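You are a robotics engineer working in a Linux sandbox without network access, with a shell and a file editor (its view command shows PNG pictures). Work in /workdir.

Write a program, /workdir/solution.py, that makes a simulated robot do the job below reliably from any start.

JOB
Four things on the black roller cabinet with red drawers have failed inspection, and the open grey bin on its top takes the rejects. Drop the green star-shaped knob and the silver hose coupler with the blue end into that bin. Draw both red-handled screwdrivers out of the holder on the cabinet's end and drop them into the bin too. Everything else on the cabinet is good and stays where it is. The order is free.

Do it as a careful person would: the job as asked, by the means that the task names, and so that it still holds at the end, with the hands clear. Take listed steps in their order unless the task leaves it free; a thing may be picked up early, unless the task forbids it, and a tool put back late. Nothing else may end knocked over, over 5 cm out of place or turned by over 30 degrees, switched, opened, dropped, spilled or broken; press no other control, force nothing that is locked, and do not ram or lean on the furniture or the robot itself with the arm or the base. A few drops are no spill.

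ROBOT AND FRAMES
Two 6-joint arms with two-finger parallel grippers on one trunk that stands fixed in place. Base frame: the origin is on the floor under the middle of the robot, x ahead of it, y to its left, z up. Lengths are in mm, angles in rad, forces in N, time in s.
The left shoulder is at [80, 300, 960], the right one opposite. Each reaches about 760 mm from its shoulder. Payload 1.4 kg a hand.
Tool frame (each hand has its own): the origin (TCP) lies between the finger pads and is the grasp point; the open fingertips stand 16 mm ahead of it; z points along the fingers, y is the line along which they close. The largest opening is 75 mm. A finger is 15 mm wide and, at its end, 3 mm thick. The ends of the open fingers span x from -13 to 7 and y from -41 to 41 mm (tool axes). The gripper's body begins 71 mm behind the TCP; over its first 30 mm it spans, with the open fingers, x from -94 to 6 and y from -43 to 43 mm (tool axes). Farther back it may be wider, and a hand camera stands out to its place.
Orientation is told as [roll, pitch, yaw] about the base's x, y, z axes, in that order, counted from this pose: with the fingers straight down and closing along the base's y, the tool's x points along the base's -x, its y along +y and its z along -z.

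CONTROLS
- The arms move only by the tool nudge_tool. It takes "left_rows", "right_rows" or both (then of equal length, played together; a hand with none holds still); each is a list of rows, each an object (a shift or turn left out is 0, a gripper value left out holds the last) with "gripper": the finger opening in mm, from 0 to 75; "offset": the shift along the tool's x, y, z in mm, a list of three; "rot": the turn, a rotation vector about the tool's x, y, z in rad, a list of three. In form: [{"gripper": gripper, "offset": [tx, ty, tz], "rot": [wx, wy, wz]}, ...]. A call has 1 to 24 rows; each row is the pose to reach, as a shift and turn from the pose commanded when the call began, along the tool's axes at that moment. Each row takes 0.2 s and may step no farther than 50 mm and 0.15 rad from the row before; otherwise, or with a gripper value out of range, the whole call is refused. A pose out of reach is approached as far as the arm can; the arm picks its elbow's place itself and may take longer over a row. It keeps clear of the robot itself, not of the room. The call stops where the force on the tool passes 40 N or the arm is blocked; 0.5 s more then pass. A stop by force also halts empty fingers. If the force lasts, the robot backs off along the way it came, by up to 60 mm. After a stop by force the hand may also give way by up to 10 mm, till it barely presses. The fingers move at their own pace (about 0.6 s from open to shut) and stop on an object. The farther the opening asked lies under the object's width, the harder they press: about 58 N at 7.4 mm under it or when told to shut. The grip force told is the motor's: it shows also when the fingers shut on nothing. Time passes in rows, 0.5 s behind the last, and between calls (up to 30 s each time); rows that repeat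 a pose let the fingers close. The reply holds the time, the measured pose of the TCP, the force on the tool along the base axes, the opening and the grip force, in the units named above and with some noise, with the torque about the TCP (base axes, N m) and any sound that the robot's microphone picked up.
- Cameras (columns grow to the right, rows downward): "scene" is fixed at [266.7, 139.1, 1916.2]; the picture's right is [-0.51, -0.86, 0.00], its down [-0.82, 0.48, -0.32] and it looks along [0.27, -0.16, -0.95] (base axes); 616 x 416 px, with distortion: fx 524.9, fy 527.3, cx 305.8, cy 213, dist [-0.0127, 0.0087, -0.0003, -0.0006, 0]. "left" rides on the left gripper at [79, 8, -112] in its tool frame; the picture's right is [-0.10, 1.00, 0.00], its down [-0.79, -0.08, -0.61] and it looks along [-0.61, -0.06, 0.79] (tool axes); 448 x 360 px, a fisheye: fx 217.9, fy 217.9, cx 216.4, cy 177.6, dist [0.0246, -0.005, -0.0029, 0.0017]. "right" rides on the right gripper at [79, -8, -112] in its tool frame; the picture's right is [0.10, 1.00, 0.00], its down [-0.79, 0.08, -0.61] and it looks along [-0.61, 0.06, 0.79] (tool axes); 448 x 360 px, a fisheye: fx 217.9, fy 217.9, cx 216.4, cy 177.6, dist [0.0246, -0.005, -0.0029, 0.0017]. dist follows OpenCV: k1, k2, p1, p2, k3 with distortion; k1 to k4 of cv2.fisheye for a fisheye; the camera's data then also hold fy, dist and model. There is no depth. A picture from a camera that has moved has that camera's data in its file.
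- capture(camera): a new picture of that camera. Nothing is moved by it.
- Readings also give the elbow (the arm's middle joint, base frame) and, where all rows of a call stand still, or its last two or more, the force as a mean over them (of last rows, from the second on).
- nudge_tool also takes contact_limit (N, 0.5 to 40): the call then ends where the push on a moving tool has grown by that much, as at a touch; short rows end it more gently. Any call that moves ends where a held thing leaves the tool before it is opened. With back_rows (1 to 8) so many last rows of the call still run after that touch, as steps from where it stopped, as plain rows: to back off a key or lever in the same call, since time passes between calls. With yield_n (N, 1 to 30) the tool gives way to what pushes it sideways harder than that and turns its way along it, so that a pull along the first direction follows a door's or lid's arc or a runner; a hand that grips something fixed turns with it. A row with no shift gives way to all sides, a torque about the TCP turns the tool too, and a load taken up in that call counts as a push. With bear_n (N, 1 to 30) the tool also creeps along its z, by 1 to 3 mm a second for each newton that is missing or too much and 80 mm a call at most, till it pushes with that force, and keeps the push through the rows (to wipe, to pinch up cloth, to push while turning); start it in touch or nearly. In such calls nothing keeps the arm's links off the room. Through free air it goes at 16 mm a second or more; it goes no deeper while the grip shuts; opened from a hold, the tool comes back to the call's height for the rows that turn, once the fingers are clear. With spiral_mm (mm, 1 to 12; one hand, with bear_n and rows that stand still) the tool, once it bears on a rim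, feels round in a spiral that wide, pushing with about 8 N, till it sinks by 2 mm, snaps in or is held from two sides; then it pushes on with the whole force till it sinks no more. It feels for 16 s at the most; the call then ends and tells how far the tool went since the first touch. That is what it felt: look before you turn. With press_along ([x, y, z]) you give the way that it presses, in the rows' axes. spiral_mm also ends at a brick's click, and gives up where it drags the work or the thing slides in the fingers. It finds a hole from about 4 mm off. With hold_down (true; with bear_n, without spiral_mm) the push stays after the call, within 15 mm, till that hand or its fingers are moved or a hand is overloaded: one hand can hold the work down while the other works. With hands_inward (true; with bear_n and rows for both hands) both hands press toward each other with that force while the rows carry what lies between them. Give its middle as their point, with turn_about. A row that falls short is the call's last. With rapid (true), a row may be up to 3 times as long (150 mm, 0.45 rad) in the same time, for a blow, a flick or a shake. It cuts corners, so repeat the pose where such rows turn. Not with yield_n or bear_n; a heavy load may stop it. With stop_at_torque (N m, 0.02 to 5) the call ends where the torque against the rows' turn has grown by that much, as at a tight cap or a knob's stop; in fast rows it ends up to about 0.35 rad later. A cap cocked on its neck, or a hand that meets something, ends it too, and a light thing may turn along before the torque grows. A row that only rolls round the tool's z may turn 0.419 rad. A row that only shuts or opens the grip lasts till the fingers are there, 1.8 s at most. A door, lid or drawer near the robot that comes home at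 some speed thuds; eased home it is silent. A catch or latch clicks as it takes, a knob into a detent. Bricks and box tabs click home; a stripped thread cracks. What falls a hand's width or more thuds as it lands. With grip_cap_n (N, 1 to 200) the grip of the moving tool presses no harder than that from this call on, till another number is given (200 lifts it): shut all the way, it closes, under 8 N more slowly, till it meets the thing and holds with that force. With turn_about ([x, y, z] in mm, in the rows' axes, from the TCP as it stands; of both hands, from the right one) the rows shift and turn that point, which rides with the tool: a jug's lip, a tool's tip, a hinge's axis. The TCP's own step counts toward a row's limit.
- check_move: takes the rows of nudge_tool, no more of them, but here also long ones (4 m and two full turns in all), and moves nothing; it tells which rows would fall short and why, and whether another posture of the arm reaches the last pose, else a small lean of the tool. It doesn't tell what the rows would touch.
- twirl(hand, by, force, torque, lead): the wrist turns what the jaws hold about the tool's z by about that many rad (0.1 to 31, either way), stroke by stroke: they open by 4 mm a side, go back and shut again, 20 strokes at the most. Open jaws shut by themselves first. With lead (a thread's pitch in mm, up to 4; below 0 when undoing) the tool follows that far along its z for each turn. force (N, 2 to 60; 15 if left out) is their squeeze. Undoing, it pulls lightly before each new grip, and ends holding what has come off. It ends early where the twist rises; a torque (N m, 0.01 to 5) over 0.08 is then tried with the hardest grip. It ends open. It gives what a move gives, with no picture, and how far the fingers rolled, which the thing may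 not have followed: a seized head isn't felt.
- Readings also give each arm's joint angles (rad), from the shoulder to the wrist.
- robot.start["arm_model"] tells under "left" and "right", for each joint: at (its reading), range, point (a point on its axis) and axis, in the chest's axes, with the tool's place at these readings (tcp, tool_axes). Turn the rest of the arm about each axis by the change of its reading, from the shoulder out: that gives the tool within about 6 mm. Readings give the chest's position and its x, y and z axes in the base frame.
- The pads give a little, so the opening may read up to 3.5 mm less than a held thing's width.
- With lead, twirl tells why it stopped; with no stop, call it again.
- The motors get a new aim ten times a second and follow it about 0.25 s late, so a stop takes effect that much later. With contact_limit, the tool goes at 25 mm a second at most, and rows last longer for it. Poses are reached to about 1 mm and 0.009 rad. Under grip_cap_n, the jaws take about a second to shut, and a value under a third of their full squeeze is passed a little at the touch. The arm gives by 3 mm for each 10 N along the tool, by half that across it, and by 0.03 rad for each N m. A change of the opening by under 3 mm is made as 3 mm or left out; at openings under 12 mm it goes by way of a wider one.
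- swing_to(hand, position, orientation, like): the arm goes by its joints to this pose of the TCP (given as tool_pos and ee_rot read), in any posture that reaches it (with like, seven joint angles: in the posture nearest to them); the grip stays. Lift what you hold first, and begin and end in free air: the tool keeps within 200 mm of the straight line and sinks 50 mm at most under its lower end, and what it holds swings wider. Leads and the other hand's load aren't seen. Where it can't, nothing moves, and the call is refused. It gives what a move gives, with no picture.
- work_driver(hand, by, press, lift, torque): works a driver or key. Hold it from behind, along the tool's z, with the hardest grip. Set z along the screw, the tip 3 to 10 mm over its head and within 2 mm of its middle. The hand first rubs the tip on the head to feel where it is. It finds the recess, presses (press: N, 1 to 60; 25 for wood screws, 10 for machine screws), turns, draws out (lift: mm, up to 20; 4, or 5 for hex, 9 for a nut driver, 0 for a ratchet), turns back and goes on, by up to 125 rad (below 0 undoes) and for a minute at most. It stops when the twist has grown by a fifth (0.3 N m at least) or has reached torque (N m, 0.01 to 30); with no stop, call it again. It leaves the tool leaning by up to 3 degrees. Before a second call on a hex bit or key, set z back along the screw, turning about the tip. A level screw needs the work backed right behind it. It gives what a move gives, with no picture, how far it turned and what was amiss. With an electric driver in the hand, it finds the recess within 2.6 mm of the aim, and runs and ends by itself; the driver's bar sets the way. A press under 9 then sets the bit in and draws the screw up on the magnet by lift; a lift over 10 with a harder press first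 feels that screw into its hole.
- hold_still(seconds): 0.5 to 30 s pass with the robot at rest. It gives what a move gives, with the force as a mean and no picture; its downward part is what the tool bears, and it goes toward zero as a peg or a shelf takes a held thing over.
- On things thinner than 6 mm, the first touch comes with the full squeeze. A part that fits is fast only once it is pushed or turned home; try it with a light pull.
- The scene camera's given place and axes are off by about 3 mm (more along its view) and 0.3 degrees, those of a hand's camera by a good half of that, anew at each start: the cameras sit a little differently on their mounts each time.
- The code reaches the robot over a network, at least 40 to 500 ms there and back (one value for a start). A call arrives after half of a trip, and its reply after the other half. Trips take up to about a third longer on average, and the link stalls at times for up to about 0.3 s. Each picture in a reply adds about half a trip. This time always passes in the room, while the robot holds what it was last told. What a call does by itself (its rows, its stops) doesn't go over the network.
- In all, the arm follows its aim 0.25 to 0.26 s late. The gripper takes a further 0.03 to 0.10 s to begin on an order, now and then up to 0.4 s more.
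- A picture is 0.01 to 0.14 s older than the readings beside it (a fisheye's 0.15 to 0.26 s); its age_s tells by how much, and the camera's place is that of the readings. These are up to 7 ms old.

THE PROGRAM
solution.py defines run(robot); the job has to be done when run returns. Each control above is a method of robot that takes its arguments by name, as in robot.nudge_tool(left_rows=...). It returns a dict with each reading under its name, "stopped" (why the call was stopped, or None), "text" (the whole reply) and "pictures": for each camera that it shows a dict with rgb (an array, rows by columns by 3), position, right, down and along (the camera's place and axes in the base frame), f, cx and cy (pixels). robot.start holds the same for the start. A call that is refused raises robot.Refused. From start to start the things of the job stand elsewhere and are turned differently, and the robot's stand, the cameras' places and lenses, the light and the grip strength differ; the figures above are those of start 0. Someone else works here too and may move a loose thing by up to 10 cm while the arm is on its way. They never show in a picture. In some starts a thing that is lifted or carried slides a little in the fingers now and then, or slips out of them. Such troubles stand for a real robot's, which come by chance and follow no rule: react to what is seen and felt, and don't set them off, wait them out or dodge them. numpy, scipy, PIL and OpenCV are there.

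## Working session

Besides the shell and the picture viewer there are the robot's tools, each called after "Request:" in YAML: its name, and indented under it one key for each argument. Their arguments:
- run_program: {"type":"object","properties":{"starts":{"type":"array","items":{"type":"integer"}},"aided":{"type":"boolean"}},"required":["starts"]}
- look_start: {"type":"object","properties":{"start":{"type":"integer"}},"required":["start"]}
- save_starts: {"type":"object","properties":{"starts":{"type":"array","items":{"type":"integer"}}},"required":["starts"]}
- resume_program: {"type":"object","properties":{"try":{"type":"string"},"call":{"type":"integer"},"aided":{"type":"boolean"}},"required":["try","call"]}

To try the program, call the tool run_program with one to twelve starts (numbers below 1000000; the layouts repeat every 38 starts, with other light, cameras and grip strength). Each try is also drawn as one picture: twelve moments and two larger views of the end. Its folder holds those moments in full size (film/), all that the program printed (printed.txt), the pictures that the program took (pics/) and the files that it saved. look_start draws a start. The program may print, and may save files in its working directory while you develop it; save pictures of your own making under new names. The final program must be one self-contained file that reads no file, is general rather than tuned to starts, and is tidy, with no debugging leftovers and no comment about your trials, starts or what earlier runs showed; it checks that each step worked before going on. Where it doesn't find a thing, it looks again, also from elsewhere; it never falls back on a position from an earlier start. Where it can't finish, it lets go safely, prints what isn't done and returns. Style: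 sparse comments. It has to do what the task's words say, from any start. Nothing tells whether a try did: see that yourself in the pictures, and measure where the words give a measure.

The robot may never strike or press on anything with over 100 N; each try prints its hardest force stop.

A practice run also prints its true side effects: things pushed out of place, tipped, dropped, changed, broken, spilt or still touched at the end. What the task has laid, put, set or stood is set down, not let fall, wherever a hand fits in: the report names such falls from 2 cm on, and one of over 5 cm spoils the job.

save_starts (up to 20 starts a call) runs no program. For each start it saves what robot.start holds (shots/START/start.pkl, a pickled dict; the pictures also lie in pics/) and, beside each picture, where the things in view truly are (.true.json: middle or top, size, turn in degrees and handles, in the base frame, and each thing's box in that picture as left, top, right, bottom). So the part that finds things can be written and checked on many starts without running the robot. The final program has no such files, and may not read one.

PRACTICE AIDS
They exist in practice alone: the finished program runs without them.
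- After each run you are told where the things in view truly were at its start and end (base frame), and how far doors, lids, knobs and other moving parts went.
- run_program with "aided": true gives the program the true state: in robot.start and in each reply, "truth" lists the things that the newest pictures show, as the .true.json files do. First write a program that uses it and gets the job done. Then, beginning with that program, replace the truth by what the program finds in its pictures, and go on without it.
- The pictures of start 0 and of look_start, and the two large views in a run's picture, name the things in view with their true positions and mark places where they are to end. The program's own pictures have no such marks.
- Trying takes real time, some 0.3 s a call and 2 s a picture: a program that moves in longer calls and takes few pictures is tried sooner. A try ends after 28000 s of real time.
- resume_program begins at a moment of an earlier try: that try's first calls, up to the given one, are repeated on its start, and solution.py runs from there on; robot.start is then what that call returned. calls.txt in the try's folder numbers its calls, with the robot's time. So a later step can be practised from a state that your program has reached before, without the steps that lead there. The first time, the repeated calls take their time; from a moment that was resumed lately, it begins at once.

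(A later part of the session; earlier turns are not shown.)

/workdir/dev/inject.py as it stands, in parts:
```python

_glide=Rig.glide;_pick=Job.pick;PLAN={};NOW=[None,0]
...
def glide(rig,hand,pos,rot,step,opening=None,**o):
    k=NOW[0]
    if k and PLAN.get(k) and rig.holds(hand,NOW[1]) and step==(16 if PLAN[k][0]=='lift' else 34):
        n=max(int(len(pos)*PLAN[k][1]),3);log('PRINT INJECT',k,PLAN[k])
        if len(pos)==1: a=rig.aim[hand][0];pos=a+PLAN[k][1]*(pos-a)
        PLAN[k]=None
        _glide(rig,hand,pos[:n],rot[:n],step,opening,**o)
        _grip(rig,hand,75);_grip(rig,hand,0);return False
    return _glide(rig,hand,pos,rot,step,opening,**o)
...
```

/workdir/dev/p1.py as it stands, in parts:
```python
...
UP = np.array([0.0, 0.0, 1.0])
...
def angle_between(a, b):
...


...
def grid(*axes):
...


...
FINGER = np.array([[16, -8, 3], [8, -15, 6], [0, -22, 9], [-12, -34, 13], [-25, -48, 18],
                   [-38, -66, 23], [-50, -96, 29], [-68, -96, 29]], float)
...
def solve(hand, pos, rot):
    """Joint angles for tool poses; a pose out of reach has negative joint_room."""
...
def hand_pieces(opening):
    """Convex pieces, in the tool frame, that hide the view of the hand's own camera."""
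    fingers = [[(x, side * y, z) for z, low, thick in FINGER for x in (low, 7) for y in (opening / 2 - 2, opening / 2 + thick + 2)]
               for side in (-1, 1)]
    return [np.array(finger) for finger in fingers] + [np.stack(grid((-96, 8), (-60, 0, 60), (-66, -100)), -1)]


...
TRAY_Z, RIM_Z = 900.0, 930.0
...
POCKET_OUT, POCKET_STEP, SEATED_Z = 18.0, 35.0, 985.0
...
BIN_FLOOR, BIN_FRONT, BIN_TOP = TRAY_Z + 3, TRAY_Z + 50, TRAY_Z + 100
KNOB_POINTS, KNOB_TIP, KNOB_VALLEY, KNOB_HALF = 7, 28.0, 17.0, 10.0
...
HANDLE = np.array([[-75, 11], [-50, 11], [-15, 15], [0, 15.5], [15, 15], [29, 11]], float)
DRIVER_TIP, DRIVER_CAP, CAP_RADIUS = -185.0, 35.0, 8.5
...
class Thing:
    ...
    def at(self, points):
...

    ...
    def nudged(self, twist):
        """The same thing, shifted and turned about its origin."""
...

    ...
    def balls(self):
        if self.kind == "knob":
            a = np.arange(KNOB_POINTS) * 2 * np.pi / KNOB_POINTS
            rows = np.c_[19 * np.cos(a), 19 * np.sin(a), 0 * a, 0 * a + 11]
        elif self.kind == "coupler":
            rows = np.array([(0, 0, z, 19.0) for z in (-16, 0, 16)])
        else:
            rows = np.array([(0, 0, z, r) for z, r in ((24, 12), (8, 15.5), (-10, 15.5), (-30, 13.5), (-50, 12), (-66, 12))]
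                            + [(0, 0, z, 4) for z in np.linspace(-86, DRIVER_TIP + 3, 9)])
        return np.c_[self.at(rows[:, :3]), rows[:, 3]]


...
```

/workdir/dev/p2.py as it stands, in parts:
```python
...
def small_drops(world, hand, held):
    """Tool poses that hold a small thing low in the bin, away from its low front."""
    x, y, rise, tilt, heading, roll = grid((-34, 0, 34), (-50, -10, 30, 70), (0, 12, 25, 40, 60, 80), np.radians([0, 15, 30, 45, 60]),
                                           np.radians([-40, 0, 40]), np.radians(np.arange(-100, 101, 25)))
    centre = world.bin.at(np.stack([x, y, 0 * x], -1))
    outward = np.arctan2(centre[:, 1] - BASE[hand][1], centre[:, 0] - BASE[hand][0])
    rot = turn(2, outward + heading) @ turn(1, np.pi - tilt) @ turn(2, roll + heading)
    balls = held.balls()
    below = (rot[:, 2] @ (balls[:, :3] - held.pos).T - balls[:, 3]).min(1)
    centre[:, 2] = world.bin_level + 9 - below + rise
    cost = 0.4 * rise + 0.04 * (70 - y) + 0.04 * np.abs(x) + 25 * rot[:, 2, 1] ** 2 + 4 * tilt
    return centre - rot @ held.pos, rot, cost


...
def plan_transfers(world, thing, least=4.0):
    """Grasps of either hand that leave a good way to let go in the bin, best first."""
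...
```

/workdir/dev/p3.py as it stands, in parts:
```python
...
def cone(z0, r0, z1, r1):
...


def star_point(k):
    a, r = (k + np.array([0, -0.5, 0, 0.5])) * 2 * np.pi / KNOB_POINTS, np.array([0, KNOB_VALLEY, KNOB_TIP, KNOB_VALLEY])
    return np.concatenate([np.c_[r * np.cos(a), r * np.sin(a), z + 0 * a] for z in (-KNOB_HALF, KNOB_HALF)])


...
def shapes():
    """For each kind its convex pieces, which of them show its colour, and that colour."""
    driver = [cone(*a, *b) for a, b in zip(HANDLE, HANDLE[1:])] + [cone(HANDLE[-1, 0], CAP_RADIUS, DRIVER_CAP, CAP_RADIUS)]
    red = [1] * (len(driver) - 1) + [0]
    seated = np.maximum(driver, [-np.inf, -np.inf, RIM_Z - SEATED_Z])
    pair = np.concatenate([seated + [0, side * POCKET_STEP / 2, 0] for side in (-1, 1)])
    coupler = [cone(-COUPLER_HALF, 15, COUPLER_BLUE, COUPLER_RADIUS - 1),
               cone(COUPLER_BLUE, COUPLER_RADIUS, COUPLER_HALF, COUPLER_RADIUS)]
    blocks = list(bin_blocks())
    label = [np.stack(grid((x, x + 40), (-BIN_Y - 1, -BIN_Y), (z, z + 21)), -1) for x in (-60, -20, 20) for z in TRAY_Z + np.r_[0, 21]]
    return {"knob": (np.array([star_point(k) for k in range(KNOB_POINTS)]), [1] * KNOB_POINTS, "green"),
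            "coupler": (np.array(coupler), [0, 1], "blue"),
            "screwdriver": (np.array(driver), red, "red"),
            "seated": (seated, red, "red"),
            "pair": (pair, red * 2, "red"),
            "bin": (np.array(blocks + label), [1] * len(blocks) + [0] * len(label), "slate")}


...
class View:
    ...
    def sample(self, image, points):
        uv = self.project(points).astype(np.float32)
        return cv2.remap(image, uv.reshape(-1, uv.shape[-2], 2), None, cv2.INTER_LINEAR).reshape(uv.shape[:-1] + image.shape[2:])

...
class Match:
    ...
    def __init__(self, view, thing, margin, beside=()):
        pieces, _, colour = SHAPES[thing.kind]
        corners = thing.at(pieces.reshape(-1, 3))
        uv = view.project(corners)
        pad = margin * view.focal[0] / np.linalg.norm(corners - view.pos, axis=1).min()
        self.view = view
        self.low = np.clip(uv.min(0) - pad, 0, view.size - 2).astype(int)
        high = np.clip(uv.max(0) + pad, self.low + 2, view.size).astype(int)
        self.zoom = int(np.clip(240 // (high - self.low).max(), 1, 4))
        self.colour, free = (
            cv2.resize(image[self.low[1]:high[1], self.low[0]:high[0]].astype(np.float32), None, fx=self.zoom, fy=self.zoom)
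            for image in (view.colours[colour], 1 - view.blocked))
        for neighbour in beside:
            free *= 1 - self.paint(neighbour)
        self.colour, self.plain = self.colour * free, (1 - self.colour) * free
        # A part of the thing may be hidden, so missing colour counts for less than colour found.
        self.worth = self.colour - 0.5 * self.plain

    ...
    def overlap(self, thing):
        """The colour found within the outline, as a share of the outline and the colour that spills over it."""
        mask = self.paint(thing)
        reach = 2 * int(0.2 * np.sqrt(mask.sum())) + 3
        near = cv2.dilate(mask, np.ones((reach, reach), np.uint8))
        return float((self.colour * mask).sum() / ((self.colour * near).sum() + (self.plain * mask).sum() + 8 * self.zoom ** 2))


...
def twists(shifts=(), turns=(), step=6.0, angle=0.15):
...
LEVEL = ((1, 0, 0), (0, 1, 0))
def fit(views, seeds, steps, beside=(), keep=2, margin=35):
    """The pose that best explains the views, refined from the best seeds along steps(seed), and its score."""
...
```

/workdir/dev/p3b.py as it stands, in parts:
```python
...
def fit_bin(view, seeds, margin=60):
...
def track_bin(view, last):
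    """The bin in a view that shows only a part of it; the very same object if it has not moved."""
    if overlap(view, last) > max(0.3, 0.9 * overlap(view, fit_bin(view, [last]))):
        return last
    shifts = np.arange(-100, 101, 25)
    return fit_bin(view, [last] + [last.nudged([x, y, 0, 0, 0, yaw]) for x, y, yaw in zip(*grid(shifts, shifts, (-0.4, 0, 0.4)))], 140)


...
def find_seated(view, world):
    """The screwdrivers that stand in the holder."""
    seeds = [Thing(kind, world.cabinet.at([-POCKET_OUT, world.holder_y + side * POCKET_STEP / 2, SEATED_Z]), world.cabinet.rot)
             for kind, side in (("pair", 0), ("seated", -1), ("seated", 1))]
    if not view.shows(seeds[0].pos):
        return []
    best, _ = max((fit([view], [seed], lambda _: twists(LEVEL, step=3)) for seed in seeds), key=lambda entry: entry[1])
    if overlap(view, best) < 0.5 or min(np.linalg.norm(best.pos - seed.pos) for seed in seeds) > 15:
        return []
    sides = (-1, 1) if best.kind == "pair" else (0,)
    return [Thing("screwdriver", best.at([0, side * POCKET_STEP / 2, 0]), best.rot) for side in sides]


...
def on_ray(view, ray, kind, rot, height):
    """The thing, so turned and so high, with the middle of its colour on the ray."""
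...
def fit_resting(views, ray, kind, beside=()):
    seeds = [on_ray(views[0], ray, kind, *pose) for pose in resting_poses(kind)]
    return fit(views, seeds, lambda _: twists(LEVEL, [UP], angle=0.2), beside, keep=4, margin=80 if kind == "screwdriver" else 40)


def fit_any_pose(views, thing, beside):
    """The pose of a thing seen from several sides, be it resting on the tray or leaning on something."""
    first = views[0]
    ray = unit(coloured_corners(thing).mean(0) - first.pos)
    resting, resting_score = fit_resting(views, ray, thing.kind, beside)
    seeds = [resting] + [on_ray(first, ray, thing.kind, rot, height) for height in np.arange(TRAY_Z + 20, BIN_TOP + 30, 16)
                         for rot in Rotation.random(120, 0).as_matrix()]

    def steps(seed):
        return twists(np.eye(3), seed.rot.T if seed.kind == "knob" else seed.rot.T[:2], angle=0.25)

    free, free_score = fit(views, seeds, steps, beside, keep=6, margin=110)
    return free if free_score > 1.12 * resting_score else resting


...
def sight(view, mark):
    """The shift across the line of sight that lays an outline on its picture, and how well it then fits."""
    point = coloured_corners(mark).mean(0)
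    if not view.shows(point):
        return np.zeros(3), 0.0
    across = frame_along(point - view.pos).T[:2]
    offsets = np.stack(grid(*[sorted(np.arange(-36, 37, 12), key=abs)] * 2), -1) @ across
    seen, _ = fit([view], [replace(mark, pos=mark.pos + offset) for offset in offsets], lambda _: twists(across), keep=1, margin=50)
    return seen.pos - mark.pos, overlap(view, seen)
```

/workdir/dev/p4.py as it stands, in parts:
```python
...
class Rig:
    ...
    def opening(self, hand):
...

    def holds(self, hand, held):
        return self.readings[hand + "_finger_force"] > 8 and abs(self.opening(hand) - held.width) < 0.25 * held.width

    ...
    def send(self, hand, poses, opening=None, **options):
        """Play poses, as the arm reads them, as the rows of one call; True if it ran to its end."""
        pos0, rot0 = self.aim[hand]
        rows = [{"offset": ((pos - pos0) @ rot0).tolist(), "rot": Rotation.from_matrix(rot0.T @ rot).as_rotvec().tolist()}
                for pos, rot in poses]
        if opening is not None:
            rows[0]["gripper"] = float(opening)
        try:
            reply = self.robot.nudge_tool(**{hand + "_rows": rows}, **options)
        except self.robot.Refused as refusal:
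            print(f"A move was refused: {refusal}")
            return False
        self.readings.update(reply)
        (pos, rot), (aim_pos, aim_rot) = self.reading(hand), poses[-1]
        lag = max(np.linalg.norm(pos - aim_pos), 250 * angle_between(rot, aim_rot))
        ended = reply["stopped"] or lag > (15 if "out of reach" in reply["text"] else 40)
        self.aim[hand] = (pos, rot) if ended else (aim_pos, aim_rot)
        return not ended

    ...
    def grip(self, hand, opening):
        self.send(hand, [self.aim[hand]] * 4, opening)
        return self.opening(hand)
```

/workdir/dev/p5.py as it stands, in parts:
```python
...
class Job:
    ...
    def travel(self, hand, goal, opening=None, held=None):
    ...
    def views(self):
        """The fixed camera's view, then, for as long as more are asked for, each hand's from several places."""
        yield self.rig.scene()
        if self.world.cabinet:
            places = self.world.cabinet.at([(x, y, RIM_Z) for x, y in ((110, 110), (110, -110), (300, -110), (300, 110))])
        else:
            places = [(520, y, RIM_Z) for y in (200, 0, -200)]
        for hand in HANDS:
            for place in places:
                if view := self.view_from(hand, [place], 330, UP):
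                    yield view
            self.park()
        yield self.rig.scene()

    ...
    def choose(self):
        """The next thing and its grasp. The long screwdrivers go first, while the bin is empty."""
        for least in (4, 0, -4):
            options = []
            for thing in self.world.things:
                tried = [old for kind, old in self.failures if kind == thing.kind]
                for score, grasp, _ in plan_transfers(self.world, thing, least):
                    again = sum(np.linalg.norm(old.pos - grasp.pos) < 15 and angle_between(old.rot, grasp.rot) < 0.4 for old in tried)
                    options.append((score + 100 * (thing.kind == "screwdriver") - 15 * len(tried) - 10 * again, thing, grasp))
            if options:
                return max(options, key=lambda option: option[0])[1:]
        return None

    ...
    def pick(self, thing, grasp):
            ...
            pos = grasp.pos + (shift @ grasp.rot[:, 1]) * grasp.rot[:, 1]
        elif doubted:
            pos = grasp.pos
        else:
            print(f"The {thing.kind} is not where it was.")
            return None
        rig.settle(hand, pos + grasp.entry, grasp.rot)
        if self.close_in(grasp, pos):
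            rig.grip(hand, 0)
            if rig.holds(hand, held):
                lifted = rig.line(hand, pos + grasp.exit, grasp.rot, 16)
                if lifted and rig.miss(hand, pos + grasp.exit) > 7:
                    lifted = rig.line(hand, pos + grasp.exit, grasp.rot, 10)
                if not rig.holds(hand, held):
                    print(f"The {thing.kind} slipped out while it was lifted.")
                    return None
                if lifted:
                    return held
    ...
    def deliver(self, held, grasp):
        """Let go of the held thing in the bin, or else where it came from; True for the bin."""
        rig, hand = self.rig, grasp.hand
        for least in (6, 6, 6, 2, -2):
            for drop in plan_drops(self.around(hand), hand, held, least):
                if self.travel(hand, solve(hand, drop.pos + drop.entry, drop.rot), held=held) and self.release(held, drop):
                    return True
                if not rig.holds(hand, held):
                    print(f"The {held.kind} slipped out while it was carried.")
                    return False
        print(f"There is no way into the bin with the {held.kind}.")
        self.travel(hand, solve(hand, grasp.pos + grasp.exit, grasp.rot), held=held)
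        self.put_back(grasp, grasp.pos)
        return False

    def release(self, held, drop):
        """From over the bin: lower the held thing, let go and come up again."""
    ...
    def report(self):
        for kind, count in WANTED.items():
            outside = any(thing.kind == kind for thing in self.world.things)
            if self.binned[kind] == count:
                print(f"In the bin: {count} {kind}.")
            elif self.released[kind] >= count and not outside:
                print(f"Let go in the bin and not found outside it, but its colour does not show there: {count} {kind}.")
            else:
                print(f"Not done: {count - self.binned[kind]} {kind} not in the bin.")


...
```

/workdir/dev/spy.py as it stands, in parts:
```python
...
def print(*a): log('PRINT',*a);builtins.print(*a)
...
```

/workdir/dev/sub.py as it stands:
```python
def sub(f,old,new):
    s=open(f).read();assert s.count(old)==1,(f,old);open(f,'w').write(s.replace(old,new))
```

```bash
cd /workdir/dev && cat > e2.py <<'E'
from sub import sub
sub('p1.py','''    fingers = [[(x, side * y, z) for z, low, thick in FINGER for x in (low, 7) for y in (opening / 2 - 2, opening / 2 + thick + 2)]
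               for side in (-1, 1)]
    return [np.array(finger) for finger in fingers] + [np.stack(grid((-96, 8), (-60, 0, 60), (-66, -100)), -1)]''',
'''    finger = np.array([(x, opening / 2 + y, z) for z, low, thick in FINGER for x in (low, 7) for y in (-2, thick + 2)])
    return [finger, finger * [1, -1, 1], np.stack(grid((-96, 8), (-60, 0, 60), (-66, -100)), -1)]''')
sub('p1.py','''            rows = np.array([(0, 0, z, r) for z, r in ((24, 12), (8, 15.5), (-10, 15.5), (-30, 13.5), (-50, 12), (-66, 12))]
                            + [(0, 0, z, 4) for z in np.linspace(-86, DRIVER_TIP + 3, 9)])''',
'''            handle = [(24, 12), (8, 15.5), (-10, 15.5), (-30, 13.5), (-50, 12), (-66, 12)]
            shaft = [(z, 4) for z in np.linspace(-86, DRIVER_TIP + 3, 9)]
            rows = np.array([(0, 0, z, radius) for z, radius in handle + shaft])''')
sub('p2.py','''    x, y, rise, tilt, heading, roll = grid((-34, 0, 34), (-50, -10, 30, 70), (0, 12, 25, 40, 60, 80), np.radians([0, 15, 30, 45, 60]),
                                           np.radians([-40, 0, 40]), np.radians(np.arange(-100, 101, 25)))''',
'''    x, y, rise, tilt, heading, roll = grid(
        (-34, 0, 34), (-50, -10, 30, 70), (0, 12, 25, 40, 60, 80),
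        np.radians([0, 15, 30, 45, 60]), np.radians([-40, 0, 40]), np.radians(np.arange(-100, 101, 25)))''')
sub('p3.py','''    a, r = (k + np.array([0, -0.5, 0, 0.5])) * 2 * np.pi / KNOB_POINTS, np.array([0, KNOB_VALLEY, KNOB_TIP, KNOB_VALLEY])''',
'''    a = (k + np.array([0, -0.5, 0, 0.5])) * 2 * np.pi / KNOB_POINTS
    r = np.array([0, KNOB_VALLEY, KNOB_TIP, KNOB_VALLEY])''')
sub('p3.py','''    driver = [cone(*a, *b) for a, b in zip(HANDLE, HANDLE[1:])] + [cone(HANDLE[-1, 0], CAP_RADIUS, DRIVER_CAP, CAP_RADIUS)]''',
'''    cap = cone(HANDLE[-1, 0], CAP_RADIUS, DRIVER_CAP, CAP_RADIUS)
    driver = [cone(*a, *b) for a, b in zip(HANDLE, HANDLE[1:])] + [cap]''')
sub('p3.py','''(z, z + 21)), -1) for x in (-60, -20, 20) for z in TRAY_Z + np.r_[0, 21]]''','''(z, z + 21)), -1)
             for x in (-60, -20, 20) for z in (TRAY_Z, TRAY_Z + 21)]''')
sub('p3.py','''        return cv2.remap(image, uv.reshape(-1, uv.shape[-2], 2), None, cv2.INTER_LINEAR).reshape(uv.shape[:-1] + image.shape[2:])''',
'''        return cv2.remap(image, uv.reshape(-1, uv.shape[-2], 2), None, cv2.INTER_LINEAR).reshape(uv.shape[:-1])''')
sub('p3.py','''        self.colour, free = (
            cv2.resize(image[self.low[1]:high[1], self.low[0]:high[0]].astype(np.float32), None, fx=self.zoom, fy=self.zoom)
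            for image in (view.colours[colour], 1 - view.blocked))''','''        window = np.s_[self.low[1]:high[1], self.low[0]:high[0]]
        self.colour, free = (cv2.resize(image[window].astype(np.float32), None, fx=self.zoom, fy=self.zoom)
                             for image in (view.colours[colour], 1 - view.blocked))''')
sub('p3.py','''        return float((self.colour * mask).sum() / ((self.colour * near).sum() + (self.plain * mask).sum() + 8 * self.zoom ** 2))''',
'''        union = (self.colour * near).sum() + (self.plain * mask).sum()
        return float((self.colour * mask).sum() / (union + 8 * self.zoom ** 2))''')
sub('p3b.py','''    return fit_bin(view, [last] + [last.nudged([x, y, 0, 0, 0, yaw]) for x, y, yaw in zip(*grid(shifts, shifts, (-0.4, 0, 0.4)))], 140)''',
'''    moved = [last.nudged([x, y, 0, 0, 0, yaw]) for x, y, yaw in product(shifts, shifts, (-0.4, 0, 0.4))]
    return fit_bin(view, [last] + moved, 140)''')
sub('p3b.py','''    seeds = [Thing(kind, world.cabinet.at([-POCKET_OUT, world.holder_y + side * POCKET_STEP / 2, SEATED_Z]), world.cabinet.rot)
''','''    cabinet = world.cabinet
    seeds = [Thing(kind, cabinet.at([-POCKET_OUT, world.holder_y + side * POCKET_STEP / 2, SEATED_Z]), cabinet.rot)
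''')
sub('p3b.py','''    return fit(views, seeds, lambda _: twists(LEVEL, [UP], angle=0.2), beside, keep=4, margin=80 if kind == "screwdriver" else 40)''',
'''    margin = 80 if kind == "screwdriver" else 40
    return fit(views, seeds, lambda _: twists(LEVEL, [UP], angle=0.2), beside, keep=4, margin=margin)''')
sub('p3b.py','''    seeds = [resting] + [on_ray(first, ray, thing.kind, rot, height) for height in np.arange(TRAY_Z + 20, BIN_TOP + 30, 16)
                         for rot in Rotation.random(120, 0).as_matrix()]''','''    heights, turns = np.arange(TRAY_Z + 20, BIN_TOP + 30, 16), Rotation.random(120, 0).as_matrix()
    seeds = [resting] + [on_ray(first, ray, thing.kind, rot, height) for height in heights for rot in turns]''')
sub('p3b.py','''    seen, _ = fit([view], [replace(mark, pos=mark.pos + offset) for offset in offsets], lambda _: twists(across), keep=1, margin=50)''',
'''    seeds = [replace(mark, pos=mark.pos + offset) for offset in offsets]
    seen, _ = fit([view], seeds, lambda _: twists(across), keep=1, margin=50)''')
sub('p4.py','''        rows = [{"offset": ((pos - pos0) @ rot0).tolist(), "rot": Rotation.from_matrix(rot0.T @ rot).as_rotvec().tolist()}
                for pos, rot in poses]''','''        rows = [{"offset": ((pos - pos0) @ rot0).tolist(),
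                 "rot": Rotation.from_matrix(rot0.T @ rot).as_rotvec().tolist()} for pos, rot in poses]''')
sub('p4.py','''    def holds(self, hand, held):
        return self.readings[hand + "_finger_force"] > 8 and abs(self.opening(hand) - held.width) < 0.25 * held.width''',
'''    def holds(self, hand):
        return self.readings[hand + "_finger_force"] > 8 and self.opening(hand) > 4''')
sub('p4.py','''        self.send(hand, [self.aim[hand]] * 4, opening)
        return self.opening(hand)''','''        self.send(hand, [self.aim[hand]] * 4, opening)''')
sub('p5.py','''            rig.grip(hand, 0)
            if rig.holds(hand, held):''','''            rig.grip(hand, 0)
            if rig.holds(hand) and abs(rig.opening(hand) / held.width - 1) < 0.25:''')
s=open('p5.py').read();open('p5.py','w').write(s.replace('rig.holds(hand, held)','rig.holds(hand)'))
sub('p5.py','''            places = self.world.cabinet.at([(x, y, RIM_Z) for x, y in ((110, 110), (110, -110), (300, -110), (300, 110))])''',
'''            quarters = (110, 110), (110, -110), (300, -110), (300, 110)
            places = self.world.cabinet.at([(x, y, RIM_Z) for x, y in quarters])''')
sub('p5.py','''                for score, grasp, _ in plan_transfers(self.world, thing, least):
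                    again = sum(np.linalg.norm(old.pos - grasp.pos) < 15 and angle_between(old.rot, grasp.rot) < 0.4 for old in tried)
                    options.append((score + 100 * (thing.kind == "screwdriver") - 15 * len(tried) - 10 * again, thing, grasp))''',
'''                urgency = 100 * (thing.kind == "screwdriver") - 15 * len(tried)
                for score, grasp, _ in plan_transfers(self.world, thing, least):
                    again = sum(np.linalg.norm(old.pos - grasp.pos) < 15 and angle_between(old.rot, grasp.rot) < 0.4
                                for old in tried)
                    options.append((urgency + score - 10 * again, thing, grasp))''')
sub('p5.py','''                if self.travel(hand, solve(hand, drop.pos + drop.entry, drop.rot), held=held) and self.release(held, drop):
''','''                over_bin = solve(hand, drop.pos + drop.entry, drop.rot)
                if self.travel(hand, over_bin, held=held) and self.release(held, drop):
''')
sub('p5.py','''print(f"Let go in the bin and not found outside it, but its colour does not show there: {count} {kind}.")''',
'''print(f"Let go in the bin and not found outside it, but not seen there either: {count} {kind}.")''')
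sub('inject.py','rig.holds(hand,NOW[1])','rig.holds(hand)')
E
python3 e2.py && ./mk.sh && awk 'length>120' ../solution.py; grep -n "\.sample(" p*.py | cut -c1-150; sed -n '/def pick/,/def deliver/p' p5.py; cat vt.py | head -30
```

```text
1370 ../solution.py
p3.py:123:        return self.shows(points) & (self.sample(self.blocked, points) == 0)
p3b.py:13:    step = np.log((view.sample(view.light, points - 3 * off) + 10) / (view.sample(view.light, points + 3 * off) + 10))
p3b.py:14:    tint = np.minimum(view.sample(view.vivid, points - 8 * off), 0.6)
p3b.py:79:    free = view.sample(cv2.dilate(known, np.ones((13, 13), np.uint8)), points) == 0
p3b.py:80:    light, shown = view.sample(view.light, points), view.shows(points)
p3b.py:81:    odd = (view.sample(view.vivid, points) > 0.5) | (light > 1.9 * np.median(light[free & shown])) | ~shown
    def pick(self, thing, grasp):
        """Grip and lift a thing. Gives the thing in the tool frame, or None with the hand empty."""
        rig, hand, held = self.rig, grasp.hand, thing.seen_from(grasp.pos, grasp.rot)
        if not self.travel(hand, solve(hand, grasp.pos + grasp.entry, grasp.rot), grasp.opening):
            return None
        shift, quality = sight(rig.look(hand, landmarks(self.world)), outline(self.world, thing))
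        doubted = sum(np.linalg.norm(old.pos - grasp.pos) < 15 for _, old in self.failures) >= 2
        if quality > 0.22 and np.linalg.norm(shift) < 15:
            pos = grasp.pos + (shift @ grasp.rot[:, 1]) * grasp.rot[:, 1]
        elif doubted:
            pos = grasp.pos
        else:
            print(f"The {thing.kind} is not where it was.")
            return None
        rig.settle(hand, pos + grasp.entry, grasp.rot)
        if self.close_in(grasp, pos):
            rig.grip(hand, 0)
            if rig.holds(hand) and abs(rig.opening(hand) / held.width - 1) < 0.25:
                lifted = rig.line(hand, pos + grasp.exit, grasp.rot, 16)
                if lifted and rig.miss(hand, pos + grasp.exit) > 7:
                    lifted = rig.line(hand, pos + grasp.exit, grasp.rot, 10)
                if not rig.holds(hand):
                    print(f"The {thing.kind} slipped out while it was lifted.")
                    return None
                if lifted:
                    return held
                self.put_back(grasp, pos)
                return None
            rig.grip(hand, grasp.opening)
        print(f"The {thing.kind} could not be gripped.")
        rig.line(hand, pos + grasp.entry, grasp.rot, 10, contact_limit=TOUCH)
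        return None

    def put_back(self, grasp, pos):
        self.rig.line(grasp.hand, pos, grasp.rot, 8, contact_limit=TOUCH)
        self.rig.grip(grasp.hand, grasp.opening)
        self.rig.line(grasp.hand, pos + grasp.entry, grasp.rot, 10, contact_limit=TOUCH)

    def deliver(self, held, grasp):
import time,sys,pickle,glob
exec(''.join(open(f'/workdir/dev/{p}.py').read() for p in ('p1','p2','p3','p3b')))
from tr import truth,get,start
from mont import mont
np.set_printoptions(precision=1,suppress=True,linewidth=200)
NAME={'star knob':'knob','quick coupler':'coupler','screwdriver':'screwdriver','order bin':'bin'}
def draw(pic,things,crop=None,z=3):
    v=View(pic);im=cv2.resize(pic['rgb'][:,:,::-1],None,fx=z,fy=z,interpolation=cv2.INTER_CUBIC)
    for t in things:
        m=Match(v,t,30);mask=m.paint(t)
        for c in cv2.findContours(mask,cv2.RETR_LIST,cv2.CHAIN_APPROX_NONE)[0]:
            uv=((c[:,0]+.5)/m.zoom+m.low)*z-.5
            cv2.polylines(im,[np.rint(uv).astype(np.int32)],True,(0,255,255),1)
    if crop:
        u,w=(v.project(things[0].pos if things[0].kind!='bin' else things[0].pos+950*UP)*z).astype(int);im=cv2.getRectSubPix(im,(crop,crop),(float(u),float(w)))
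    return im
def tthings(tr):
    tr=tr['things'] if isinstance(tr,dict) else tr
    out=[]
    for x in tr:
        if x['name'] not in NAME: continue
        k=NAME[x['name']];c=np.array(x['centre']);R=turn(2,np.radians(x['yaw']))
        if k=='bin': t=on_tray(k,c[0],c[1],np.radians(x['yaw']))
        elif k=='screwdriver': t=Thing(k,c+75*UP,np.eye(3))
        else: t=Thing(k,c,R)
        t.raw=x;out.append(t)
    return out
```

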